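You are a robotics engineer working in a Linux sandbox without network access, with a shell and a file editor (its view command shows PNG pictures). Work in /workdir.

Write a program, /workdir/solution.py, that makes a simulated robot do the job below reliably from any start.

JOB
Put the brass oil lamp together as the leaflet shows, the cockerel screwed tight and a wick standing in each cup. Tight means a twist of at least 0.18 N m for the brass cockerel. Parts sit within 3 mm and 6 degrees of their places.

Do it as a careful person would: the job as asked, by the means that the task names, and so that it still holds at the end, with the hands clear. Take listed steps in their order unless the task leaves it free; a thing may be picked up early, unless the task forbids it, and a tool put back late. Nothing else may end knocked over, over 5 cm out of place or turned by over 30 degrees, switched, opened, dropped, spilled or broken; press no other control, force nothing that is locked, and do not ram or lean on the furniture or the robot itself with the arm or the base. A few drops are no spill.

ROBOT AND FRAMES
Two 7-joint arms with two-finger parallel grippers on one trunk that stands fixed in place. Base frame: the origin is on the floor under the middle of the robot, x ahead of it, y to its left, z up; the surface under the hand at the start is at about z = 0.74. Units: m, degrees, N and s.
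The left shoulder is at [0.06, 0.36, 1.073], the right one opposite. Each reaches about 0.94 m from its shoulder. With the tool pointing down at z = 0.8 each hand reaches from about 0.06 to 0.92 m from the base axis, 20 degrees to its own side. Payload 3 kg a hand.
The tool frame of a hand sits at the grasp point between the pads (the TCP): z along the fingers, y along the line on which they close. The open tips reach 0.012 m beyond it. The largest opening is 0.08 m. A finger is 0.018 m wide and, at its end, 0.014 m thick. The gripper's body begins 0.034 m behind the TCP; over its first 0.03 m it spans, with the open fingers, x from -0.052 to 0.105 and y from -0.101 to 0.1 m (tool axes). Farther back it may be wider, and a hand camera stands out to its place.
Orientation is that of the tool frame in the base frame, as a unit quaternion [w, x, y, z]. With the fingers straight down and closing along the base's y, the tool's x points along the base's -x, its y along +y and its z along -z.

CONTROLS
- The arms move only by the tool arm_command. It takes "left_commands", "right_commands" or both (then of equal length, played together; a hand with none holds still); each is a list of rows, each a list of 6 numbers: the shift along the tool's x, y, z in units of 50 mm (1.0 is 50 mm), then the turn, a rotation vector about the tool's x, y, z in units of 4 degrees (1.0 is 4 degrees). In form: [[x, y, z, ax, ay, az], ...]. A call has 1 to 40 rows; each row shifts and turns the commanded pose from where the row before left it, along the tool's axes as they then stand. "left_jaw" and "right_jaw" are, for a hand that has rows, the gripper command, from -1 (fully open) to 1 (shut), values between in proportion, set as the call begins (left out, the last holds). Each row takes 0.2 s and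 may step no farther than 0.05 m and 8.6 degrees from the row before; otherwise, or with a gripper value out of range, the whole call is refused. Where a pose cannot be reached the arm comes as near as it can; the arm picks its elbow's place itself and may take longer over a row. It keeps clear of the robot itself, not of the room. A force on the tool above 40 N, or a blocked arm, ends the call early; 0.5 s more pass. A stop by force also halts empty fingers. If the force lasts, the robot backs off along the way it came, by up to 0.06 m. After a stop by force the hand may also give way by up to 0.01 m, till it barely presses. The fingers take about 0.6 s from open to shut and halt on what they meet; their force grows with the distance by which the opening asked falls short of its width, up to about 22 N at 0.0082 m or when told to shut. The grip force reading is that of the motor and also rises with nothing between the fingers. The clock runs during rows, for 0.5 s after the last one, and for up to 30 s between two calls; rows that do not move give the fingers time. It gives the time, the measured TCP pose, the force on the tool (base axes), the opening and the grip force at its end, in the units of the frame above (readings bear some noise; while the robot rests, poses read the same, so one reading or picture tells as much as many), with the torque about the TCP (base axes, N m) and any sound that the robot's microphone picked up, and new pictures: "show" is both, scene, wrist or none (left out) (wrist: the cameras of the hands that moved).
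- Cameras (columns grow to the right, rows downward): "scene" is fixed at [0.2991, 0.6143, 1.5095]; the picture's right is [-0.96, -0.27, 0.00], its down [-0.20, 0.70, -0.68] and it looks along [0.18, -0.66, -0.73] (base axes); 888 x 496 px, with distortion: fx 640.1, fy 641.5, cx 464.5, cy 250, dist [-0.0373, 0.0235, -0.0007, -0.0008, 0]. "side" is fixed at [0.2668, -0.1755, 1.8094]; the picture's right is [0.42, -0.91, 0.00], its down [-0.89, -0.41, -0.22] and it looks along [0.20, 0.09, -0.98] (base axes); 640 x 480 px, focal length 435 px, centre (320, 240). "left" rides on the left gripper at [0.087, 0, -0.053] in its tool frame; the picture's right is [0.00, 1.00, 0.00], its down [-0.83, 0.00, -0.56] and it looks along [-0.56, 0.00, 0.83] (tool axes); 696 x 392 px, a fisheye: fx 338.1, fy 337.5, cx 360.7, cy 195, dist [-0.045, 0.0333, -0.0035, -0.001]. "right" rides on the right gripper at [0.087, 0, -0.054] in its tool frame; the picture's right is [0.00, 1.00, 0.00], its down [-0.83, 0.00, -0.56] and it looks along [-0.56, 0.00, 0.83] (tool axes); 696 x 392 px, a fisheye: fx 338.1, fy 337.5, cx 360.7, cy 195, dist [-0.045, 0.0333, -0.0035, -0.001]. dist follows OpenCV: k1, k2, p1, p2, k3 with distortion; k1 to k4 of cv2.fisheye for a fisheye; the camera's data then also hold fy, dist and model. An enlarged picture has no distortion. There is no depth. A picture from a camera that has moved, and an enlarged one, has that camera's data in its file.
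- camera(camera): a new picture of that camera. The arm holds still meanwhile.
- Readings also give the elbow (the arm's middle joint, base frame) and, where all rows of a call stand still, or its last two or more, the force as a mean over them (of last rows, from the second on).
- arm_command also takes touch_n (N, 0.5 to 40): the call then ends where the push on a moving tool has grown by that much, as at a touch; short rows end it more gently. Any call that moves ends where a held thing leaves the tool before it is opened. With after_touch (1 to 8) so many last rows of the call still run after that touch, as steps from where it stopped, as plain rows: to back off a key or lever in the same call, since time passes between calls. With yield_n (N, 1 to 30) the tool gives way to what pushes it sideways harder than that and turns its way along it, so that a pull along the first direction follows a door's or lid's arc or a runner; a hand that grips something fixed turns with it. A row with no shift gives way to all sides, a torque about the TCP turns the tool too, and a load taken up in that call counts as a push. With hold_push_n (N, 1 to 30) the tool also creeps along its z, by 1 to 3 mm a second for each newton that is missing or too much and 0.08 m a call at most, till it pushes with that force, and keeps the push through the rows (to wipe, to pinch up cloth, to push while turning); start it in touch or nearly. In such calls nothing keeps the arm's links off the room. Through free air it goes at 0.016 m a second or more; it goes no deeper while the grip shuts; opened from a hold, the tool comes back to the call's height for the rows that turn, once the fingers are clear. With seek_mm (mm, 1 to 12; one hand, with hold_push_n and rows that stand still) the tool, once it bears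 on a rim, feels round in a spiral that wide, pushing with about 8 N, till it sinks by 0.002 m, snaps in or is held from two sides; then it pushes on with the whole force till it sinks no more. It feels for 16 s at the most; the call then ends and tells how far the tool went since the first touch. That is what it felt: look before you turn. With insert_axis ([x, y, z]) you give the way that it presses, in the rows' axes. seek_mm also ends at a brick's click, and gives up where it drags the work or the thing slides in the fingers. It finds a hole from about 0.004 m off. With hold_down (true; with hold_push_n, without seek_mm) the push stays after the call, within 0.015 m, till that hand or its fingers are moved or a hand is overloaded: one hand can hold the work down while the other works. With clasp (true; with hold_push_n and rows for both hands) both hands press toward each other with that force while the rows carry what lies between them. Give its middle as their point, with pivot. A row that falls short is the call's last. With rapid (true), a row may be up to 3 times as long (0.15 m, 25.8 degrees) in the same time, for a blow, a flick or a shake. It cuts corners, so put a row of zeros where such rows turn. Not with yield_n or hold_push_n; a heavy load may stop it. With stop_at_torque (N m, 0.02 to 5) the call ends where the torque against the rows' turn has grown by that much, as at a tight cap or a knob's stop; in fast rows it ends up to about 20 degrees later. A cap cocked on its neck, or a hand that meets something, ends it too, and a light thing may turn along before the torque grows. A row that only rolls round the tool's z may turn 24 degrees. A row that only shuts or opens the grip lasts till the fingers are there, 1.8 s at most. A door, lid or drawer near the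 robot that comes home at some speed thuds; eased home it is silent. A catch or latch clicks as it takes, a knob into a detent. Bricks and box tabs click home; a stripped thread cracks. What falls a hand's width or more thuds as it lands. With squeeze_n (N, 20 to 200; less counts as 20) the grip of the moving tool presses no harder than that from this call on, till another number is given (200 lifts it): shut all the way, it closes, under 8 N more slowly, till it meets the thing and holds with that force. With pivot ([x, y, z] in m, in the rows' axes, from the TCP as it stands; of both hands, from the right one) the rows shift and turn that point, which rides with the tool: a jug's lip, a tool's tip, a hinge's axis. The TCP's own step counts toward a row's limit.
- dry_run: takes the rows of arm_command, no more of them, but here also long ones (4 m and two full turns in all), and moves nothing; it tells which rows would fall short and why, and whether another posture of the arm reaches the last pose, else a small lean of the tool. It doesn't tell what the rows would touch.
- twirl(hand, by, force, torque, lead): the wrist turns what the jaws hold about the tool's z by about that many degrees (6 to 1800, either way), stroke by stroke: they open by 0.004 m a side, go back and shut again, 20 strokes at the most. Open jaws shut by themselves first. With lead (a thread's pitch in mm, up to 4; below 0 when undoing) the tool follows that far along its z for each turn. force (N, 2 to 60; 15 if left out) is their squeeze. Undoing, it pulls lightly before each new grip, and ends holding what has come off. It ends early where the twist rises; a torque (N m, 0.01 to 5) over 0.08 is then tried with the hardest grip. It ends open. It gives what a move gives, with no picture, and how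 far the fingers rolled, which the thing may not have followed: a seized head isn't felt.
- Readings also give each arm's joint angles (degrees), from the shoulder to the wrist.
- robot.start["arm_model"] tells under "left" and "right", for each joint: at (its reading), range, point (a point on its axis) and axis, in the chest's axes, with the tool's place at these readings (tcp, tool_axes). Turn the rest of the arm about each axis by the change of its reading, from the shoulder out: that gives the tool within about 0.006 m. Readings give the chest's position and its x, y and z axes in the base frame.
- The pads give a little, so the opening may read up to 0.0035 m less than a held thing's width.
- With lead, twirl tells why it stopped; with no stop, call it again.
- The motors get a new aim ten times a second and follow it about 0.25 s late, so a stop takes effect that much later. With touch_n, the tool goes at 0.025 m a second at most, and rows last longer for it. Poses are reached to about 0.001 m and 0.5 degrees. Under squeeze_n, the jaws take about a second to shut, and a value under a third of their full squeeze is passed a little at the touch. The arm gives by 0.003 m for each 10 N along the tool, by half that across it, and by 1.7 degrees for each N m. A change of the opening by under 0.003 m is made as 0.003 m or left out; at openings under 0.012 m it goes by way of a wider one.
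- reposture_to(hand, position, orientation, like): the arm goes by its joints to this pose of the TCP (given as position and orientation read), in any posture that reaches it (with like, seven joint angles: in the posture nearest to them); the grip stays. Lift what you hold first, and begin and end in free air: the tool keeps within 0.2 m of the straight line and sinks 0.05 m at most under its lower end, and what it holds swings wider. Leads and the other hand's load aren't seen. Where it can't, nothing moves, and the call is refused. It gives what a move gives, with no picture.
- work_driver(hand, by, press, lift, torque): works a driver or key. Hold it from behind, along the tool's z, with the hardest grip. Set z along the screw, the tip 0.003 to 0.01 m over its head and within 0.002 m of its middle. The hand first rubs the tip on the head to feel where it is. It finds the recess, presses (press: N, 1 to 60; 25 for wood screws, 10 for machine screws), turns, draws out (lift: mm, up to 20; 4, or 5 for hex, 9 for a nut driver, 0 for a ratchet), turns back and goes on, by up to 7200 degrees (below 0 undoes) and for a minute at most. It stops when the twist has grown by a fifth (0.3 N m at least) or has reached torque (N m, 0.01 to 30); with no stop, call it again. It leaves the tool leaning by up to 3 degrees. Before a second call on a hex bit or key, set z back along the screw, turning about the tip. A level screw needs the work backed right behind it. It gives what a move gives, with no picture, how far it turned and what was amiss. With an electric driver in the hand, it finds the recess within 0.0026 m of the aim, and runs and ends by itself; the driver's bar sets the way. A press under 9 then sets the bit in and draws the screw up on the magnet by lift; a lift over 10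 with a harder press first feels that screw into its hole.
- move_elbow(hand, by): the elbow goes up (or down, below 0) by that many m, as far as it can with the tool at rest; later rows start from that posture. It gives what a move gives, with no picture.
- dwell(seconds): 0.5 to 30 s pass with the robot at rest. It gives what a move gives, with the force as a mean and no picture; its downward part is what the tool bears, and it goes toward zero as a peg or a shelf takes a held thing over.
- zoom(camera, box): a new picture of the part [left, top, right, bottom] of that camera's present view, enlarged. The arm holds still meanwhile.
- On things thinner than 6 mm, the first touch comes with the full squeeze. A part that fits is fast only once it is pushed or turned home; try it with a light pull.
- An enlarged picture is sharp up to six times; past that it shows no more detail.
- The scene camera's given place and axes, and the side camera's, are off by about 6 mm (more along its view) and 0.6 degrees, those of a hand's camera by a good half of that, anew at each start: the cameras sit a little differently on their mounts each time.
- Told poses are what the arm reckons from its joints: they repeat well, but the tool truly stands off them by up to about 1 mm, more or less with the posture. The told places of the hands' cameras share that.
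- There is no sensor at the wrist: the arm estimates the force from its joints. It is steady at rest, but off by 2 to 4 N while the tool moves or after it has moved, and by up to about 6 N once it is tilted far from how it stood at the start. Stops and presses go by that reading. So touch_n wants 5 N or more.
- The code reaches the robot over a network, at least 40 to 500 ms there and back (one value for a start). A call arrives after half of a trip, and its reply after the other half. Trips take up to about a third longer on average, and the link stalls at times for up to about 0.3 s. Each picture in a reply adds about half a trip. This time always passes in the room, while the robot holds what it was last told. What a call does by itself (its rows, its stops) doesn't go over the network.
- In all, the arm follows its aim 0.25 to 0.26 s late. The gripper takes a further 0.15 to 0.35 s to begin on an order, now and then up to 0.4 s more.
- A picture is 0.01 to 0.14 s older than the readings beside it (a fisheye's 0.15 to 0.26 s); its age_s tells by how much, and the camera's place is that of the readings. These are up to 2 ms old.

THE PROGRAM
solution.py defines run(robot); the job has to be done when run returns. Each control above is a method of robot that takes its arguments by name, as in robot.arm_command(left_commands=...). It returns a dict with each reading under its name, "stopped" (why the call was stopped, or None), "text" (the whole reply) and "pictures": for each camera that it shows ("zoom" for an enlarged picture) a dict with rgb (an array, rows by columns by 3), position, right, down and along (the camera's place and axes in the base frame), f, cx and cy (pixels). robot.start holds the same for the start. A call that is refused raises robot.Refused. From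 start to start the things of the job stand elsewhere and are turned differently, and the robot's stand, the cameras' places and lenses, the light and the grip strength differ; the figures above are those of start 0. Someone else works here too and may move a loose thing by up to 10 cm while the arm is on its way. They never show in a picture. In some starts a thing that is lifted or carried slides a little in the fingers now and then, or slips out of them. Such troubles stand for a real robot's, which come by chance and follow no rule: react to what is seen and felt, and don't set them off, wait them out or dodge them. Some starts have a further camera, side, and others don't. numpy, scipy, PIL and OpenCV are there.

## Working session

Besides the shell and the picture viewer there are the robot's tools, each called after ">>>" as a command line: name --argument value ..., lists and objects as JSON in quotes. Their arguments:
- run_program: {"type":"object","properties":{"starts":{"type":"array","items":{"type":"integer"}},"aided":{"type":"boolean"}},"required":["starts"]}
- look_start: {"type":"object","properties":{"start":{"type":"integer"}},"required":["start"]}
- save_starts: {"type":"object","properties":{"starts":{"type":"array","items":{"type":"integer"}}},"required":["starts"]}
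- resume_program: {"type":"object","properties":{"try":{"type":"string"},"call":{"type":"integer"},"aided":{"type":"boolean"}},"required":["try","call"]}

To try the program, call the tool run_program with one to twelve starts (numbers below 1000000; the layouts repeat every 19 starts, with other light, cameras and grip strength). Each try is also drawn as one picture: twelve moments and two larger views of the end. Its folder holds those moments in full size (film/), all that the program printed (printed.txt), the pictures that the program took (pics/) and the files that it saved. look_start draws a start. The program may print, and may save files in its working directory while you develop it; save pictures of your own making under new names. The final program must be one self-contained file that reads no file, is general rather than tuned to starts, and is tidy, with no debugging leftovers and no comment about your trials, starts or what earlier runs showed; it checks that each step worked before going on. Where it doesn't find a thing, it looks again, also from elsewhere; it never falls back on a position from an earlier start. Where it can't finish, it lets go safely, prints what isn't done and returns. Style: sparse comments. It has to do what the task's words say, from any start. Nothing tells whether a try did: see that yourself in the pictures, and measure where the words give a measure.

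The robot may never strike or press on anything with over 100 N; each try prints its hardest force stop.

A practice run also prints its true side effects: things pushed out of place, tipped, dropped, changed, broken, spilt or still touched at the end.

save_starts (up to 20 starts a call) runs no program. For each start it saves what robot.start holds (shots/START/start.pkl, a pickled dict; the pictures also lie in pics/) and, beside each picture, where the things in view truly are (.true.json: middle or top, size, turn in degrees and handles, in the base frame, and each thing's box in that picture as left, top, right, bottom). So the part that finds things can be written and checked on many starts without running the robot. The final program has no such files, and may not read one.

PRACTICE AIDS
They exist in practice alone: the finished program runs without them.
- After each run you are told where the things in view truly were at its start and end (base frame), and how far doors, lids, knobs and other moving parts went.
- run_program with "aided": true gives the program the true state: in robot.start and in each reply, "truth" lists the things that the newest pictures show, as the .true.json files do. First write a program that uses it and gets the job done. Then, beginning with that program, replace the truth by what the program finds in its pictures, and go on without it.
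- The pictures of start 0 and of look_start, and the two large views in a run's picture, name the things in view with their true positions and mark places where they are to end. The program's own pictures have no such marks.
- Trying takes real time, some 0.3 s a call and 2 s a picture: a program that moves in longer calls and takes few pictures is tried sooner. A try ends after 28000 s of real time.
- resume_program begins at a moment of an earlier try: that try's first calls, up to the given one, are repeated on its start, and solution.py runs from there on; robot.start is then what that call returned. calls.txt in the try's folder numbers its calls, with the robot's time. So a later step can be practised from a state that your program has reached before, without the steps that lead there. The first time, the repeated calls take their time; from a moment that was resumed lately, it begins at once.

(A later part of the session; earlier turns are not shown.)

>>> run_program --starts '[1,3,4,5,7,9,13,15]' --aided true

```text
start 1: the program ran to its end; ended at 1163 s after 657 calls; force stops 0; side effects: lamp bird is still touched; lamp cup2 does not stay where it was left; lamp wick4 does not stay where it was left; picture: runs/011_start1/film.png
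truly, at the start (base frame, m): lamp foot middle [0.568, 0.043, 0.831], turned 91.0 degrees; bulbous stem middle [0.445, 0.176, 0.768], turned 83.0 degrees; five-armed crown middle [0.615, 0.241, 0.751], turned -103.0 degrees; ribbed stem middle [0.431, 0.113, 0.761], turned -114.0 degrees; oil cup middle [0.407, -0.239, 0.751], turned -71.0 degrees; cotton wick middle [0.407, -0.119, 0.757], turned 57.0 degrees; oil cup middle [0.411, -0.048, 0.751], turned -82.0 degrees; cotton wick middle [0.386, 0.006, 0.757], turned -5.0 degrees; oil cup middle [0.694, -0.263, 0.751], turned 13.0 degrees; cotton wick middle [0.677, -0.079, 0.757], turned 78.0 degrees; oil cup middle [0.541, -0.176, 0.751], turned -23.0 degrees; cotton wick middle [0.664, 0.002, 0.757], turned 11.0 degrees; oil cup middle [0.641, -0.182, 0.751], turned 149.0 degrees; cotton wick middle [0.61, -0.25, 0.757], turned 101.0 degrees; brass cockerel middle [0.343, 0.233, 0.774], turned -19.0 degrees; fudge middle [0.591, -0.389, 0.758], turned -6.0 degrees
truly, at the end (base frame, m): lamp foot middle [0.54, 0.059, 0.832], turned -13.0 degrees; bulbous stem middle [0.541, 0.059, 0.819], turned -27.0 degrees; five-armed crown middle [0.542, 0.053, 0.858], turned -171.0 degrees; ribbed stem middle [0.541, 0.059, 0.889], turned 138.0 degrees; oil cup middle [0.495, 0.107, 0.856], turned -11.0 degrees; cotton wick middle [0.494, 0.108, 0.873], turned 86.0 degrees; oil cup middle [0.551, -0.005, 0.857], turned -58.0 degrees; cotton wick middle [0.607, 0.048, 0.873], turned 106.0 degrees; oil cup middle [0.483, 0.03, 0.857], turned 100.0 degrees; cotton wick middle [0.677, -0.079, 0.757], turned 78.0 degrees; oil cup middle [0.571, 0.118, 0.856], turned 25.0 degrees; cotton wick middle [0.571, 0.117,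 0.873], turned 56.0 degrees; oil cup middle [0.606, 0.048, 0.856], turned -85.0 degrees; cotton wick middle [0.482, 0.03, 0.874], turned 174.0 degrees; brass cockerel middle [0.541, 0.06, 0.944], turned 160.0 degrees; leaflet middle [0.876, 0.046, 0.873], turned -104.0 degrees
Looking again: the ribbed stem has moved.
Looking again: the cockerel is not in its place.
Looking again: the cup is not in its place.
Looking again: stopped in row 3 (right hand): the arm was blocked; the commanded pose is now the measured one.
^^^^^^^^^^^^^^^^^^^^^^^^^^^^
SystemError: too many setbacks

FAILED 657 calls 1162.7 s

start 3: the program ran to its end; ended at 625 s after 368 calls; force stops 0; side effects: none; picture: runs/011_start3/film.png
truly, at the start (base frame, m): lamp foot middle [0.438, -0.034, 0.831], turned -5.0 degrees; bulbous stem middle [0.49, -0.22, 0.768], turned -86.0 degrees; five-armed crown middle [0.629, 0.17, 0.751], turned -102.0 degrees; ribbed stem middle [0.356, 0.14, 0.761], turned 49.0 degrees; oil cup middle [0.696, 0.015, 0.751], turned 160.0 degrees; cotton wick middle [0.407, -0.31, 0.757], turned 163.0 degrees; oil cup middle [0.593, -0.244, 0.751], turned 84.0 degrees; cotton wick middle [0.554, -0.005, 0.757], turned 28.0 degrees; oil cup middle [0.628, -0.038, 0.751], turned 92.0 degrees; cotton wick middle [0.678, -0.131, 0.757], turned 148.0 degrees; oil cup middle [0.561, -0.129, 0.751], turned -144.0 degrees; cotton wick middle [0.512, -0.292, 0.757], turned 5.0 degrees; oil cup middle [0.35, -0.165, 0.751], turned 57.0 degrees; cotton wick middle [0.656, -0.233, 0.757], turned -28.0 degrees; brass cockerel middle [0.435, 0.162, 0.774], turned -164.0 degrees; fudge middle [0.591, -0.439, 0.758], turned -6.0 degrees
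truly, at the end (base frame, m): lamp foot middle [0.438, -0.034, 0.831], turned -5.0 degrees; bulbous stem middle [0.438, -0.034, 0.818], turned -68.0 degrees; five-armed crown middle [0.444, -0.036, 0.857], turned -103.0 degrees; ribbed stem middle [0.438, -0.034, 0.889], turned 78.0 degrees; oil cup middle [0.471, 0.022, 0.856], turned 69.0 degrees; cotton wick middle [0.394, 0.015, 0.873], turned 175.0 degrees; oil cup middle [0.377, -0.061, 0.856], turned 48.0 degrees; cotton wick middle [0.471, 0.023, 0.873], turned 57.0 degrees; oil cup middle [0.394, 0.015, 0.856], turned 148.0 degrees; cotton wick middle [0.444, -0.1, 0.873], turned -132.0 degrees; oil cup middle [0.444, -0.1, 0.856], turned -153.0 degrees; cotton wick middle [0.377, -0.061, 0.873], turned 74.0 degrees; oil cup middle [0.501, -0.049, 0.856], turned 120.0 degrees; cotton wick middle [0.501, -0.049, 0.873], turned 109.0 degrees; brass cockerel middle [0.437, -0.033, 0.944], turned -51.0 degrees; oil cake middle [0.468, -0.511, 0.762], turned -90.0 degrees
DONE 368 calls 624.7 s

start 4: the program ran to its end; ended at 848 s after 387 calls; force stops 0; side effects: none; picture: runs/011_start4/film.png
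truly, at the start (base frame, m): lamp foot middle [0.709, 0.116, 0.831], turned 174.0 degrees; bulbous stem middle [0.481, 0.38, 0.768], turned -83.0 degrees; five-armed crown middle [0.718, 0.354, 0.751], turned 8.0 degrees; ribbed stem middle [0.407, 0.143, 0.761], turned -157.0 degrees; oil cup middle [0.545, -0.077, 0.751], turned 88.0 degrees; cotton wick middle [0.584, 0.02, 0.757], turned -129.0 degrees; oil cup middle [0.413, -0.171, 0.751], turned 7.0 degrees; cotton wick middle [0.52, 0.009, 0.757], turned 89.0 degrees; oil cup middle [0.552, 0.11, 0.751], turned -5.0 degrees; cotton wick middle [0.453, -0.027, 0.757], turned -18.0 degrees; oil cup middle [0.471, 0.074, 0.751], turned 153.0 degrees; cotton wick middle [0.706, -0.1, 0.757], turned 2.0 degrees; oil cup middle [0.628, -0.113, 0.751], turned 164.0 degrees; cotton wick middle [0.697, -0.054, 0.757], turned -29.0 degrees; brass cockerel middle [0.5, 0.258, 0.774], turned 37.0 degrees; biscuit middle [0.559, -0.289, 0.756], turned -90.0 degrees
truly, at the end (base frame, m): lamp foot middle [0.709, 0.116, 0.831], turned 174.0 degrees; bulbous stem middle [0.709, 0.116, 0.818], turned -109.0 degrees; five-armed crown middle [0.709, 0.123, 0.857], turned 5.0 degrees; ribbed stem middle [0.709, 0.117, 0.889], turned -148.0 degrees; oil cup middle [0.77, 0.143, 0.856], turned 51.0 degrees; cotton wick middle [0.702, 0.182, 0.873], turned 161.0 degrees; oil cup middle [0.645, 0.132, 0.856], turned 84.0 degrees; cotton wick middle [0.675, 0.06, 0.873], turned 88.0 degrees; oil cup middle [0.703, 0.182, 0.856], turned -45.0 degrees; cotton wick middle [0.644, 0.132, 0.873], turned 28.0 degrees; oil cup middle [0.675, 0.06, 0.856], turned 107.0 degrees; cotton wick middle [0.771, 0.142, 0.873], turned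 -130.0 degrees; oil cup middle [0.753, 0.067, 0.856], turned -139.0 degrees; cotton wick middle [0.753, 0.068, 0.873], turned -2.0 degrees; brass cockerel middle [0.71, 0.116, 0.944], turned 141.0 degrees; red box left front ear middle [0.457, -0.463, 0.741], turned to -0.0 degrees (shut 90.0, open 0.0)
truly, parts that move: red box left front ear turns from 90 (shut) to 0 (open) degrees: -0 at the start, -0 to -0 on the way, -0 at the end
DONE 387 calls 847.4 s

start 5: the program ran to its end; ended at 706 s after 421 calls; force stops 0; side effects: none; picture: runs/011_start5/film.png
truly, at the start (base frame, m): lamp foot middle [0.569, 0.098, 0.831], turned 88.0 degrees; bulbous stem middle [0.363, 0.355, 0.768], turned 88.0 degrees; five-armed crown middle [0.516, 0.307, 0.751], turned -170.0 degrees; ribbed stem middle [0.392, 0.114, 0.761], turned 136.0 degrees; oil cup middle [0.394, -0.22, 0.751], turned -114.0 degrees; cotton wick middle [0.449, 0.041, 0.757], turned -101.0 degrees; oil cup middle [0.76, -0.149, 0.751], turned -103.0 degrees; cotton wick middle [0.687, -0.087, 0.757], turned -18.0 degrees; oil cup middle [0.648, -0.235, 0.751], turned 137.0 degrees; cotton wick middle [0.343, -0.034, 0.757], turned 143.0 degrees; oil cup middle [0.516, -0.166, 0.751], turned -174.0 degrees; cotton wick middle [0.699, -0.17, 0.757], turned -116.0 degrees; oil cup middle [0.414, -0.079, 0.751], turned 81.0 degrees; cotton wick middle [0.577, -0.137, 0.757], turned -86.0 degrees; brass cockerel middle [0.439, 0.177, 0.774], turned -77.0 degrees; fudge middle [0.591, -0.339, 0.758], turned -6.0 degrees
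truly, at the end (base frame, m): lamp foot middle [0.565, 0.097, 0.831], turned 91.0 degrees; bulbous stem middle [0.564, 0.097, 0.818], turned 156.0 degrees; five-armed crown middle [0.569, 0.092, 0.857], turned -146.0 degrees; ribbed stem middle [0.565, 0.097, 0.889], turned 178.0 degrees; oil cup middle [0.568, 0.163, 0.856], turned -116.0 degrees; cotton wick middle [0.568, 0.163, 0.873], turned -180.0 degrees; oil cup middle [0.524, 0.045, 0.856], turned -99.0 degrees; cotton wick middle [0.503, 0.121, 0.873], turned -85.0 degrees; oil cup middle [0.629, 0.114, 0.856], turned 46.0 degrees; cotton wick middle [0.602, 0.042, 0.873], turned 176.0 degrees; oil cup middle [0.503, 0.121, 0.856], turned -46.0 degrees; cotton wick middle [0.524, 0.046, 0.873], turned -64.0 degrees; oil cup middle [0.602, 0.042, 0.856], turned 141.0 degrees; cotton wick middle [0.628, 0.114, 0.873], turned 124.0 degrees; brass cockerel middle [0.565, 0.097, 0.944], turned -47.0 degrees; red box left front ear middle [0.407, -0.513, 0.741], turned to -0.0 degrees (shut 90.0, open 0.0)
truly, parts that move: red box left front ear turns from 90 (shut) to 0 (open) degrees: -0 at the start, -0 to -0 on the way, -0 at the end
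Looking again: the cup is not in its place.
DONE 421 calls 706.4 s

start 7: the program ran to its end; ended at 395 s after 198 calls; force stops 0; side effects: none; picture: runs/011_start7/film.png
truly, at the start (base frame, m): lamp foot middle [0.662, -0.006, 0.831], turned 95.0 degrees; bulbous stem middle [0.569, -0.159, 0.768], turned -127.0 degrees; five-armed crown middle [0.685, 0.219, 0.751], turned 164.0 degrees; ribbed stem middle [0.541, -0.086, 0.761], turned 81.0 degrees; oil cup middle [0.803, -0.034, 0.751], turned -177.0 degrees; cotton wick middle [0.685, -0.214, 0.757], turned -88.0 degrees; oil cup middle [0.697, -0.136, 0.751], turned 169.0 degrees; cotton wick middle [0.54, -0.03, 0.757], turned 119.0 degrees; oil cup middle [0.781, 0.071, 0.751], turned -143.0 degrees; cotton wick middle [0.753, -0.125, 0.757], turned -15.0 degrees; oil cup middle [0.457, -0.29, 0.751], turned -114.0 degrees; cotton wick middle [0.447, -0.125, 0.757], turned -84.0 degrees; oil cup middle [0.715, -0.299, 0.751], turned 150.0 degrees; cotton wick middle [0.438, -0.175, 0.757], turned 112.0 degrees; brass cockerel middle [0.448, -0.022, 0.774], turned -35.0 degrees; pittu tube middle [0.735, 0.38, 0.802], turned 90.0 degrees
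truly, at the end (base frame, m): lamp foot middle [0.662, -0.006, 0.831], turned 95.0 degrees; bulbous stem middle [0.527, -0.118, 0.76], turned -145.0 degrees; five-armed crown middle [0.685, 0.219, 0.751], turned 164.0 degrees; ribbed stem middle [0.54, -0.084, 0.761], turned 73.0 degrees; oil cup middle [0.803, -0.034, 0.751], turned -177.0 degrees; cotton wick middle [0.685, -0.214, 0.757], turned -88.0 degrees; oil cup middle [0.697, -0.136, 0.751], turned 169.0 degrees; cotton wick middle [0.54, -0.03, 0.757], turned 119.0 degrees; oil cup middle [0.781, 0.071, 0.751], turned -143.0 degrees; cotton wick middle [0.753, -0.125, 0.757], turned -15.0 degrees; oil cup middle [0.457, -0.29, 0.751], turned -114.0 degrees; cotton wick middle [0.447, -0.125, 0.757], turned -84.0 degrees; oil cup middle [0.715, -0.299, 0.751], turned 150.0 degrees; cotton wick middle [0.438, -0.175, 0.757], turned 112.0 degrees; brass cockerel middle [0.448, -0.022, 0.774], turned -35.0 degrees; leaflet middle [0.973, -0.042, 0.873], turned -99.0 degrees
Looking again: stopped in row 4 (left hand): the held thing left the tool; the commanded pose is now the measured one.
Looking again: the bulbous stem has slipped out.
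Looking again: no bulbous stem is in sight.
Looking again: no bulbous stem is in sight.
^^^^^^^^^^^^^^^^^^^^^^^^^^^^
SystemError: too many setbacks

FAILED 198 calls 394.4 s

start 9: the program ran to its end; ended at 204 s after 96 calls; force stops 0; side effects: none; picture: runs/011_start9/film.png
truly, at the start (base frame, m): lamp foot middle [0.752, 0.021, 0.831], turned 170.0 degrees; bulbous stem middle [0.665, 0.156, 0.768], turned -8.0 degrees; five-armed crown middle [0.765, 0.306, 0.751], turned -179.0 degrees; ribbed stem middle [0.495, 0.28, 0.761], turned 159.0 degrees; oil cup middle [0.63, 0.239, 0.751], turned -172.0 degrees; cotton wick middle [0.693, -0.102, 0.757], turned -173.0 degrees; oil cup middle [0.783, -0.111, 0.751], turned 149.0 degrees; cotton wick middle [0.539, -0.047, 0.757], turned 167.0 degrees; oil cup middle [0.474, 0.156, 0.751], turned -49.0 degrees; cotton wick middle [0.751, -0.196, 0.757], turned -131.0 degrees; oil cup middle [0.469, 0.067, 0.751], turned -114.0 degrees; cotton wick middle [0.76, 0.194, 0.757], turned 47.0 degrees; oil cup middle [0.511, -0.116, 0.751], turned 169.0 degrees; cotton wick middle [0.572, -0.21, 0.757], turned 93.0 degrees; brass cockerel middle [0.638, 0.338, 0.774], turned 0.0 degrees; biscuit middle [0.609, -0.339, 0.756], turned -90.0 degrees
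truly, at the end (base frame, m): lamp foot middle [0.752, 0.021, 0.831], turned 170.0 degrees; bulbous stem middle [0.665, 0.156, 0.768], turned -8.0 degrees; five-armed crown middle [0.765, 0.306, 0.751], turned -179.0 degrees; ribbed stem middle [0.495, 0.28, 0.761], turned 159.0 degrees; oil cup middle [0.63, 0.239, 0.751], turned -172.0 degrees; cotton wick middle [0.693, -0.102, 0.757], turned -173.0 degrees; oil cup middle [0.783, -0.111, 0.751], turned 149.0 degrees; cotton wick middle [0.539, -0.047, 0.757], turned 167.0 degrees; oil cup middle [0.474, 0.156, 0.751], turned -49.0 degrees; cotton wick middle [0.751, -0.196, 0.757], turned -131.0 degrees; oil cup middle [0.469, 0.067, 0.751], turned -114.0 degrees; cotton wick middle [0.76, 0.194, 0.757], turned 47.0 degrees; oil cup middle [0.511, -0.116, 0.751], turned 169.0 degrees; cotton wick middle [0.572, -0.21, 0.757], turned 93.0 degrees; brass cockerel middle [0.638, 0.338, 0.774], turned 0.0 degrees; leaflet middle [0.988, 0.036, 0.873], turned -91.0 degrees
truly, parts that move: red box left front ear turns from 90 (shut) to 0 (open) degrees: -0 at the start, -0 to -0 on the way, -0 at the end
Looking again: the foot is not where it was seen.
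Looking again: there is no room to build the lamp.
Looking again: there is no room to build the lamp.
Looking again: there is no room to build the lamp.
^^^^^^^^^^^^^^^^^^^^^^^^^^^^
SystemError: too many setbacks

FAILED 96 calls 204.3 s

start 13: the program ran to its end; ended at 667 s after 359 calls; force stops 0; side effects: none; picture: runs/011_start13/film.png
truly, at the start (base frame, m): lamp foot middle [0.628, -0.046, 0.831], turned 100.0 degrees; bulbous stem middle [0.5, 0.113, 0.768], turned -1.0 degrees; five-armed crown middle [0.674, 0.19, 0.751], turned 85.0 degrees; ribbed stem middle [0.495, 0.223, 0.761], turned 117.0 degrees; oil cup middle [0.476, -0.186, 0.751], turned 99.0 degrees; cotton wick middle [0.763, -0.156, 0.757], turned 70.0 degrees; oil cup middle [0.406, -0.253, 0.751], turned -15.0 degrees; cotton wick middle [0.563, -0.362, 0.757], turned -23.0 degrees; oil cup middle [0.484, -0.004, 0.751], turned 147.0 degrees; cotton wick middle [0.468, -0.278, 0.757], turned 135.0 degrees; oil cup middle [0.767, -0.099, 0.751], turned -84.0 degrees; cotton wick middle [0.636, -0.312, 0.757], turned -39.0 degrees; oil cup middle [0.624, -0.186, 0.751], turned -30.0 degrees; cotton wick middle [0.438, -0.372, 0.757], turned 99.0 degrees; brass cockerel middle [0.396, 0.072, 0.774], turned -119.0 degrees; pittu tube middle [0.685, 0.33, 0.802], turned 90.0 degrees
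truly, at the end (base frame, m): lamp foot middle [0.625, -0.04, 0.831], turned -30.0 degrees; bulbous stem middle [0.625, -0.04, 0.818], turned -134.0 degrees; five-armed crown middle [0.631, -0.037, 0.857], turned -63.0 degrees; ribbed stem middle [0.625, -0.04, 0.889], turned -29.0 degrees; oil cup middle [0.671, -0.087, 0.856], turned -172.0 degrees; cotton wick middle [0.421, -0.001, 0.757], turned 100.0 degrees; oil cup middle [0.561, -0.03, 0.856], turned 65.0 degrees; cotton wick middle [0.563, -0.362, 0.757], turned -23.0 degrees; oil cup middle [0.614, 0.025, 0.856], turned 111.0 degrees; cotton wick middle [0.468, -0.278, 0.757], turned 135.0 degrees; oil cup middle [0.767, -0.099, 0.751], turned -84.0 degrees; cotton wick middle [0.636, -0.312, 0.757], turned -39.0 degrees; oil cup middle [0.595, -0.098, 0.856], turned -13.0 degrees; cotton wick middle [0.438, -0.372, 0.757], turned 99.0 degrees; brass cockerel middle [0.625, -0.04, 0.944], turned 162.0 degrees; sieve disc middle [0.505, 0.5, 0.752], turned 90.0 degrees
Looking again: the foot is not where it was seen.
Looking again: the foot is not where it was seen.
Looking again: the cup is not in its place.
Looking again: no hand can bring the cup to its place.
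^^^^^^^^^^^^^^^^^^^^^^^^^^^^
SystemError: too many setbacks

FAILED 359 calls 666.7 s

start 15: the program ran to its end; ended at 249 s after 143 calls; force stops 0; side effects: none; picture: runs/011_start15/film.png
truly, at the start (base frame, m): lamp foot middle [0.603, 0.151, 0.831], turned 93.0 degrees; bulbous stem middle [0.451, 0.135, 0.768], turned 25.0 degrees; five-armed crown middle [0.785, 0.235, 0.751], turned -96.0 degrees; ribbed stem middle [0.565, 0.263, 0.761], turned -34.0 degrees; oil cup middle [0.56, -0.293, 0.751], turned -109.0 degrees; cotton wick middle [0.505, 0.059, 0.757], turned 112.0 degrees; oil cup middle [0.452, -0.076, 0.751], turned 35.0 degrees; cotton wick middle [0.581, -0.165, 0.757], turned 83.0 degrees; oil cup middle [0.49, -0.155, 0.751], turned 47.0 degrees; cotton wick middle [0.917, -0.217, 0.757], turned 179.0 degrees; oil cup middle [0.792, -0.007, 0.751], turned -95.0 degrees; cotton wick middle [0.771, -0.121, 0.757], turned 56.0 degrees; oil cup middle [0.671, -0.191, 0.751], turned 18.0 degrees; cotton wick middle [0.881, -0.233, 0.757], turned 85.0 degrees; brass cockerel middle [0.591, -0.056, 0.774], turned -124.0 degrees; pittu tube middle [0.735, 0.38, 0.802], turned 90.0 degrees
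truly, at the end (base frame, m): lamp foot middle [0.603, 0.151, 0.831], turned 93.0 degrees; bulbous stem middle [0.604, 0.152, 0.818], turned 29.0 degrees; five-armed crown middle [0.839, 0.468, 0.751], turned 168.0 degrees; ribbed stem middle [0.565, 0.263, 0.761], turned -34.0 degrees; oil cup middle [0.56, -0.293, 0.751], turned -109.0 degrees; cotton wick middle [0.505, 0.059, 0.757], turned 112.0 degrees; oil cup middle [0.452, -0.076, 0.751], turned 35.0 degrees; cotton wick middle [0.581, -0.165, 0.757], turned 83.0 degrees; oil cup middle [0.49, -0.155, 0.751], turned 47.0 degrees; cotton wick middle [0.917, -0.217, 0.757], turned 179.0 degrees; oil cup middle [0.792, -0.007, 0.751], turned -95.0 degrees; cotton wick middle [0.771, -0.121, 0.757], turned 56.0 degrees; oil cup middle [0.671, -0.191, 0.751], turned 18.0 degrees; cotton wick middle [0.881, -0.233, 0.757], turned 85.0 degrees; brass cockerel middle [0.591, -0.056, 0.774], turned -124.0 degrees; pittu tube middle [0.735, 0.38, 0.802], turned 90.0 degrees
Looking again: the crown has shifted in the fingers.
Looking again: stopped in row 11 (left hand): the held thing left the tool; the commanded pose is now the measured one.
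Looking again: the crown has slipped out.
Looking again: no hand can bring the crown to its place.
^^^^^^^^^^^^^^^^^^^^^^^^^^^^
SystemError: too many setbacks

FAILED 143 calls 248.7 s
```

```bash
cd /workdir; wc -l src/*.py dev/tail.py; ls runs | tail -30
```

```text
   72 src/a_geom.py
  163 src/b_shapes.py
  149 src/c_vision.py
  184 src/d_survey.py
   81 src/e_hand.py
  152 src/f_arms.py
  186 src/g_plan.py
  217 src/h_bench.py
  170 src/i_handling.py
  214 src/j_job.py
   92 dev/tail.py
 1680 total
002_start0
003_start0
004_start0
005_start0
006_start0
007_start0
008_start0
008_start13
008_start14
008_start15
008_start2
008_start4
008_start7
008_start9
009_start0
010_start0
010_start2
011_start1
011_start13
011_start15
011_start3
011_start4
011_start5
011_start7
011_start9
```

```bash
cd /workdir; cat src/a_geom.py src/b_shapes.py src/c_vision.py
```

```text
"""Puts the brass oil lamp together: stems, crown, cockerel, five cups and five wicks."""
import itertools
from dataclasses import dataclass

import cv2
import numpy as np
from scipy import ndimage
from scipy.optimize import least_squares, linear_sum_assignment
from scipy.spatial.transform import Rotation

TABLE = 0.74
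UP = np.array([0.0, 0.0, 1.0])
HANDS = ("left", "right")


# ---------------------------------------------------------------- frames

def frame(at=(0, 0, 0), **turns):
    """A 4x4 pose; turns are in degrees about the named axes, outermost first."""
    pose = np.eye(4)
    if turns:
        angles = list(turns.values())
        pose[:3, :3] = Rotation.from_euler("".join(turns).upper(), angles if angles[1:] else angles[0],
                                           degrees=True).as_matrix()
    pose[:3, 3] = at
    return pose


def twist(six):
    pose = frame(six[:3])
    pose[:3, :3] = cv2.Rodrigues(np.array(six[3:], float))[0]
    return pose


def shifted(pose, by):
    moved = pose.copy()
    moved[:3, 3] += by
    return moved


def carry(pose, points):
    return np.asarray(points) @ pose[:3, :3].T + pose[:3, 3]


inv = np.linalg.inv
norm = np.linalg.norm


def unit(v):
    return v / np.maximum(norm(v, axis=-1, keepdims=True), 1e-12)


def wrap(degrees, period=360):
    return (degrees + period / 2) % period - period / 2


def bearing(v):
    return float(np.degrees(np.arctan2(v[1], v[0])))


def toward(degrees):
    return np.array([np.cos(np.radians(degrees)), np.sin(np.radians(degrees)), 0.0])


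def apart(a, b):
    return float(norm(a[:2, 3] - b[:2, 3]))


def lean(pose):
    return float(np.degrees(np.arccos(np.clip(pose[2, 2], -1, 1))))


# ---------------------------------------------------------------- shapes

class Piece:
    """A solid made from an anticlockwise polygon (mm); corners sharper than `crease` show as edges."""
    CELL = 0.00025

    def __init__(self, polygon, crease=25):
        self.corners = np.array(polygon, float) / 1000
        self.sides = np.roll(self.corners, -1, 0) - self.corners
        self.normals = unit(self.sides[:, ::-1] * [1, -1])
        self.sharp = (self.normals * np.roll(self.normals, 1, 0)).sum(1) < np.cos(np.radians(crease))
        self.outline = np.vstack([np.linspace(a, a + d, int(norm(d) / 0.005) + 1, endpoint=False)
                                  for a, d in zip(self.corners, self.sides)])

    def fill(self, corners):
        self.origin = corners.min(0) - 0.001
        cells = np.round((corners - self.origin) / self.CELL).astype(np.int32)
        grid = np.zeros(cells.max(0)[::-1] + 4, np.uint8)
        self.grid = cv2.erode(cv2.fillPoly(grid, [cells], 1), np.ones((5, 5), np.uint8)) > 0

    def covers(self, a, b):
        col = np.clip((a - self.origin[0]) / self.CELL + 0.5, 0, self.grid.shape[1] - 1).astype(int)
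        row = np.clip((b - self.origin[1]) / self.CELL + 0.5, 0, self.grid.shape[0] - 1).astype(int)
        return self.grid[row, col]

    def hides(self, points, eye):
        way = unit(eye - points)
        along = ((self.middle - points) * way).sum(1)
        chord = self.radius ** 2 - ((self.middle - points) ** 2).sum(1) + along ** 2
        half = np.sqrt(np.maximum(chord, 0))
        near = (chord > 0) & (along + half > 0)
        steps = np.linspace(np.maximum(along - half, 0)[near], (along + half)[near], 16 + int(self.radius / 0.0009)).T
        hidden = np.zeros(len(points), bool)
        hidden[near] = self.holds(points[near, None] + steps[..., None] * way[near, None]).any(1)
        return hidden


def dotted(a, b, spacing=0.0012):
    count = int(np.clip(norm(b - a) / spacing, 1, 40))
    return a + (np.arange(count)[:, None] + 0.5) / count * (b - a), np.tile(unit(b - a), (count, 1))


class Round(Piece):
    """The polygon, as (radius, height), turned about z."""

    def __init__(self, polygon, crease=25):
        super().__init__(polygon, crease)
        r, z = self.corners.T
        self.fill(np.c_[np.where(r > 0, r, -0.002), z])
        self.middle = UP * (z.min() + z.max()) / 2
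        self.radius = np.hypot(r, z - self.middle[2]).max()
        turn = np.linspace(0, 2 * np.pi, 20, endpoint=False)
        rims = [np.c_[a * np.cos(turn), a * np.sin(turn), b + 0 * turn] for a, b in self.corners]
        self.facets = [np.vstack([rims[i - 1], rims[i]]) for i in range(len(r)) if r[i - 1] + r[i] > 0]
        self.skin = np.array([a * toward(t) + b * UP for a, b in self.outline
                              for t in np.linspace(0, 360, int(a / 0.001) + 1, endpoint=False)])

    def holds(self, p):
        return self.covers(np.hypot(p[..., 0], p[..., 1]), p[..., 2])

    def edges(self, eye):
        out, azimuth = np.hypot(*eye[:2]) + 1e-9, np.arctan2(eye[1], eye[0])
        for i, (r, z) in enumerate(self.corners):
            if r > 0:
                turn = np.linspace(0, 2 * np.pi, int(np.clip(r / 0.0002, 16, 110)), endpoint=False)
                sight = np.c_[out * np.cos(turn - azimuth) - r, eye[2] - z + 0 * turn]
                before, after = sight @ self.normals[i - 1] > 0, sight @ self.normals[i] > 0
                turn = turn[(before != after) | (self.sharp[i] & after)]
                cos, sin = np.cos(turn), np.sin(turn)
                yield np.c_[r * cos, r * sin, z + 0 * turn], np.c_[-sin, cos, 0 * turn]
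            (nr, nz), (dr, dz) = self.normals[i], self.sides[i]
            if r + dr > 0 and abs(nr * r - nz * (eye[2] - z)) < abs(nr) * out:
                spread = np.arccos((nr * r - nz * (eye[2] - z)) / (nr * out))
                for way in (toward(np.degrees(azimuth + spread)), toward(np.degrees(azimuth - spread))):
                    yield dotted(r * way + z * UP, (r + dr) * way + (z + dz) * UP)


class Slab(Piece):
    """The polygon, as (x, z), drawn out along y."""

    def __init__(self, polygon, thickness, crease=25):
        super().__init__(polygon, crease)
        self.fill(self.corners)
        self.half = np.array([0, thickness / 2000, 0])
        self.flat = np.insert(self.corners, 1, 0, axis=1)
        self.middle = (self.flat.min(0) + self.flat.max(0)) / 2
        self.radius = norm(self.flat + self.half - self.middle, axis=1).max()
        self.facets = [self.flat + self.half, self.flat - self.half]
        self.facets += [np.array([a + self.half, b + self.half, b - self.half, a - self.half])
                        for a, b in zip(self.flat, np.roll(self.flat, 1, 0))]
        self.skin = np.vstack([np.insert(self.outline, 1, y, axis=1) for y in (self.half[1], -self.half[1])])

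    def holds(self, p):
        return (np.abs(p[..., 1]) < self.half[1] - 0.0004) & self.covers(p[..., 0], p[..., 2])

    def edges(self, eye):
        facing = ((eye[[0, 2]] - self.corners) * self.normals).sum(1) > 0
        for i, (a, b) in enumerate(zip(self.flat, np.roll(self.flat, -1, 0))):
            for side in (self.half, -self.half):
                if facing[i] or (eye - side) @ side > 0:
                    yield dotted(a + side, b + side)
            if facing[i] != facing[i - 1] or (facing[i] and self.sharp[i]):
                yield dotted(a + self.half, a - self.half)


def placed(shape, pose):
    """A shape is a list of (piece, pose)."""
    return [(piece, pose @ own) for piece, own in shape]


def skin_of(shape):
    return np.vstack([np.empty((0, 3))] + [carry(pose, piece.skin) for piece, pose in shape])


def visible_edges(shape, eye, screens=()):
    """Points and directions of the shape's edges that neither it nor the screens hide from the eye."""
    points, ways = [], []
    for piece, pose in shape:
        for p, w in piece.edges(carry(inv(pose), eye)):
            points.append(carry(pose, p))
            ways.append(w @ pose[:3, :3].T)
    points, ways = np.vstack(points), np.vstack(ways)
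    for piece, pose in [*shape, *screens]:
        back = inv(pose)
        shown = ~piece.hides(carry(back, points), carry(back, eye))
        points, ways = points[shown], ways[shown]
    return points, ways


RING_RADIUS = 0.066
RINGS = [frame(z=72 * i) @ frame((RING_RADIUS, 0, 0)) for i in range(5)]
RING = Round([(10.4, 0), (15.5, 0), (15.5, 6), (12, 6), (10.4, 4.4)])
SPOKE = Slab([(13, 1), (51, 1), (51, 5), (13, 5)], 7)
COCKEREL_PLATE = [
    (3.5, 20), (2.5, 27.5), (10, 30.7), (14.7, 37.5), (15.3, 45), (15.6, 53), (17, 54), (16.3, 57), (21.5, 59),
    (16.5, 61.8), (17.3, 64.6), (15, 64.3), (13.5, 67.8), (11.8, 65.2), (9, 66.6), (8.8, 61.5), (6, 50.5),
    (2, 46.3), (-4.5, 47.5), (-8, 53.5), (-12.5, 60.4), (-18.6, 61.3), (-22.6, 57.8), (-19, 57), (-23.2, 50.8),
    (-18.3, 50.5), (-22.3, 43.3), (-17.3, 44.5), (-18.7, 36.5), (-13, 38.5), (-8.5, 31), (-2.3, 27.5), (-3.3, 20)]


def whole(*pieces):
    return [(piece, frame()) for piece in pieces]


SHAPES = {
    "foot": whole(Round([(0, 0), (66, 0), (66, 5), (60, 8), (59, 13), (46, 22), (26.5, 29.5), (15, 38),
                         (18.5, 42.5), (16, 50), (0, 50)], 40),
                  Round([(0, 50), (4, 50), (4, 171), (0, 171)]),
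                  Round([(0, 171), (4, 171), (4, 181), (3, 182.3), (0, 182.3)])),
    "bulbous stem": whole(Round([(4.4, 0), (15, 0), (15, 4), (11, 7.5), (16, 11), (20, 16), (22, 22), (21.5, 28),
                                 (18, 35), (13.5, 42), (10.3, 47), (10, 50), (14, 52), (14, 56), (4.4, 56)])),
    "crown": whole(Round([(4.4, 0), (14, 0), (14, 22), (4.4, 22)]))
    + [(RING, ring) for ring in RINGS] + [(SPOKE, frame(z=72 * i)) for i in range(5)],
    "ribbed stem": whole(Round([(4.4, 0), (13.5, 0), (13.5, 4), (10.5, 8.5), (13.2, 12.5), (10.5, 16.5), (13.2, 20.5),
                                (10.5, 24.5), (13.2, 28.5), (10.5, 32.5), (13.5, 38), (13.5, 42), (4.4, 42)], 40)),
    "cockerel": whole(Round([(0, 0), (15, 0), (15, 13.3), (12, 17.5), (4, 21), (0, 21)]), Slab(COCKEREL_PLATE, 8)),
    "cup": whole(Round([(0, 0), (9.7, 0), (9.7, 7), (16, 7), (21.5, 11.5), (22, 15), (22, 22), (20.5, 22), (19.5, 14.5),
                        (12, 11), (0, 11)], 50)),
    "wick": whole(Round([(0, 0), (6, 0), (9, 3), (9, 10.5), (7, 13.5), (3.4, 17), (3, 28), (1, 34),
                         (0, 34)], 100)),
}


# ---------------------------------------------------------------- pictures

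class View:
    """A picture with its lens; `told` is the camera's pose as reported, `mount` the correction found for it."""

    def __init__(self, picture, mount=None):
        self.rgb = picture["rgb"]
        self.focal = np.array([picture["f"], picture.get("fy", picture["f"])])
        self.centre = np.array([picture["cx"], picture["cy"]], float)
        self.fisheye = picture["dist"] if picture.get("model") == "fisheye" else None
        self.told = frame(picture["position"])
        self.told[:3, :3] = np.array([picture["right"], picture["down"], picture["along"]]).T
        self.mount = np.zeros(6) if mount is None else mount
        self._slopes = None

    @property
    def pose(self):
        return self.told @ twist(self.mount)

    def lens(self, p):
        depth = np.maximum(p[..., 2:], 1e-3)
        if self.fisheye is None:
            return self.centre + self.focal * p[..., :2] / depth
        off = norm(p[..., :2], axis=-1, keepdims=True) + 1e-9
        angle = np.arctan2(off, depth)
        bent = angle * (1 + sum(k * angle ** (2 * i + 2) for i, k in enumerate(self.fisheye)))
        return self.centre + self.focal * p[..., :2] * bent / off

    def pixels(self, points):
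        return self.lens(carry(inv(self.pose), points))

    def on_level(self, pixels, z):
        flat = (np.array(pixels, float) - self.centre) / self.focal
        if self.fisheye is not None:
            flat = cv2.fisheye.undistortPoints(flat.reshape(-1, 1, 2), np.eye(3), np.array(self.fisheye))
        rays = np.insert(flat.reshape(-1, 2), 2, 1, axis=1) @ self.pose[:3, :3].T
        return self.pose[:3, 3] + rays * (z - self.pose[2, 3]) / np.minimum(rays[:, 2:], -1e-3)

    def shows(self, pixels, border=4):
        return ((pixels > border) & (pixels < np.array(self.rgb.shape[1::-1]) - 1 - border)).all(-1)

    @property
    def slopes(self):
        """Per pixel: how clearly an edge runs there (0 to 1), as a vector at twice its angle, and its steepness."""
        if self._slopes is None:
            image = cv2.GaussianBlur(np.sqrt(self.rgb.astype(np.float32) + 4), (0, 0), 1.3)
            dx, dy = (cv2.Sobel(image, -1, i, 1 - i, scale=1 / 8) for i in (1, 0))
            cos, sin = (dx * dx - dy * dy).sum(2), 2 * (dx * dy).sum(2)
            power = np.hypot(cos, sin)
            clear = 1 / (power + max(12 * np.median(power), 0.01))
            self._slopes = np.dstack([cos * clear, sin * clear, np.sqrt(power)])
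        return self._slopes


def sample(image, pixels):
    spots = pixels.reshape(-1, pixels.shape[-2], 2).astype(np.float32)
    return cv2.remap(image, spots, None, cv2.INTER_LINEAR).reshape(*pixels.shape[:-1], *image.shape[2:])


def doubled(normals):
    return np.stack([normals[..., 0] ** 2 - normals[..., 1] ** 2, 2 * normals[..., 0] * normals[..., 1]], -1)


class Match:
    """A shape's edges laid over one picture. `place(x)` is the shape's pose as the camera sees it."""

    def __init__(self, view, shape, place, screens=()):
        self.view, self.shape, self.place = view, shape, place
        self.screens = placed(screens, inv(view.pose))

    def lay(self, x):
        back = inv(self.place(x))
        points, ways = visible_edges(self.shape, back[:3, 3], placed(self.screens, back))
        pixels = self.pixels(x, points)
        along = unit(self.pixels(x, points + 1e-4 * ways) - pixels)
        shown = self.view.shows(pixels)
        self.points, self.normals = points[shown], along[shown, ::-1] * [1, -1]
        self.scale = self.view.focal[0] / 1000 / norm(carry(self.place(x), points.mean(0))) if len(points) else 1
        return len(self.points) >= 20

    def pixels(self, x, points=None):
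        return self.view.lens(carry(self.place(x), self.points if points is None else points))

    def sweep(self, x, trials, blur_mm):
        """How well the edges lie for each of the trial values."""
        shrink = max(1.0, blur_mm * self.scale / 1.5)
        field = cv2.resize(self.view.slopes[..., :2], None, fx=1 / shrink, fy=1 / shrink, interpolation=cv2.INTER_AREA)
        field = cv2.GaussianBlur(field, (0, 0), blur_mm * self.scale / shrink)
        every = max(1, len(self.points) // 250)
        pixels = np.array([self.pixels(trial, self.points[::every]) for trial in trials])
        return (sample(field, (pixels + 0.5) / shrink - 0.5) * doubled(self.normals[::every])).sum(2).mean(1)

    def nearest(self, x, reach):
        """For each point, how far along its normal the best edge lies (pixels), and how clear that edge is."""
        steps = np.arange(-int(reach) - 2, int(reach) + 3)
        seen = sample(self.view.slopes, self.pixels(x)[:, None] + steps[:, None] * self.normals[:, None])
        clear = (seen[..., :2] * doubled(self.normals)[:, None]).sum(2)[:, 1:-1]
        before, steep, after = seen[:, :-2, 2], seen[:, 1:-1, 2], seen[:, 2:, 2]
        clear = np.where((steep > before) & (steep >= after), np.maximum(clear, 0), 0)
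        offsets = steps[1:-1] + (after - before) / np.maximum(2 * (2 * steep - before - after), 1e-6)
        best = np.arange(len(seen)), np.argmax(clear / (1 + (steps[1:-1] / reach) ** 2), 1)
        return np.where(clear[best] > 0, offsets[best], 0), clear[best]

    def score(self, x):
        tolerance = max(1.2, 0.3 * self.scale)
        offsets, clear = self.nearest(x, 2 * tolerance)
        return float(np.mean((np.abs(offsets) < tolerance) * np.minimum(clear / 0.5, 1)))


def refine(matches, x, spread, reaches_mm=(1.5, 1.0, 0.7, 0.5, 0.4, 0.4)):
    """Least-squares fit of x to the matches; `spread` is how far each value may be expected to be from zero."""
    x, spread = np.array(x, float), np.array(spread, float)
    for i, reach_mm in enumerate(reaches_mm):
        if i % 3 == 0 and not all([match.lay(x) for match in matches]):
            return x, 0.0
        rows, misses, weights = [], [], []
        for match in matches:
            reach = max(2.0, reach_mm * match.scale)
            offsets, clear = match.nearest(x, reach)
            base = match.pixels(x)
            rows.append(np.array([((match.pixels(x + d) - base) * match.normals).sum(1)
                                  for d in np.diag(spread * 1e-3)]).T * 1e3 / reach)
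            misses.append(offsets / reach)
            weights.append(clear ** 2)
        rows, misses, weights = np.vstack(rows), np.concatenate(misses), np.concatenate(weights)
        step = np.zeros(len(x))
        for _ in range(4):
            w = weights / (1 + (2.5 * (misses - rows @ step)) ** 2)
            step = np.linalg.solve(rows.T * w @ rows + np.eye(len(x)), rows.T * w @ misses - x / spread)
        x += step * spread
    return x, min(match.score(x) for match in matches)


def locate(view, shape, pose_of, spread, search, screens=(), blur_mm=0.8):
    """Fits pose_of(x), starting from the best of a grid (`search`: a list of values for each of the first x)."""
    to_camera = inv(view.pose)
    match = Match(view, shape, lambda x: to_camera @ pose_of(x), screens)
    x = np.zeros(len(spread))
    if not match.lay(x):
        return pose_of(x), 0.0
    trials = np.array([[*values, *x[len(values):]] for values in itertools.product(*search)])
    x, score = refine([match], trials[np.argmax(match.sweep(x, trials, blur_mm))], spread)
    return pose_of(x), score


def span(half, step):
    return np.arange(-round(half / step), round(half / step) + 1) * step
```

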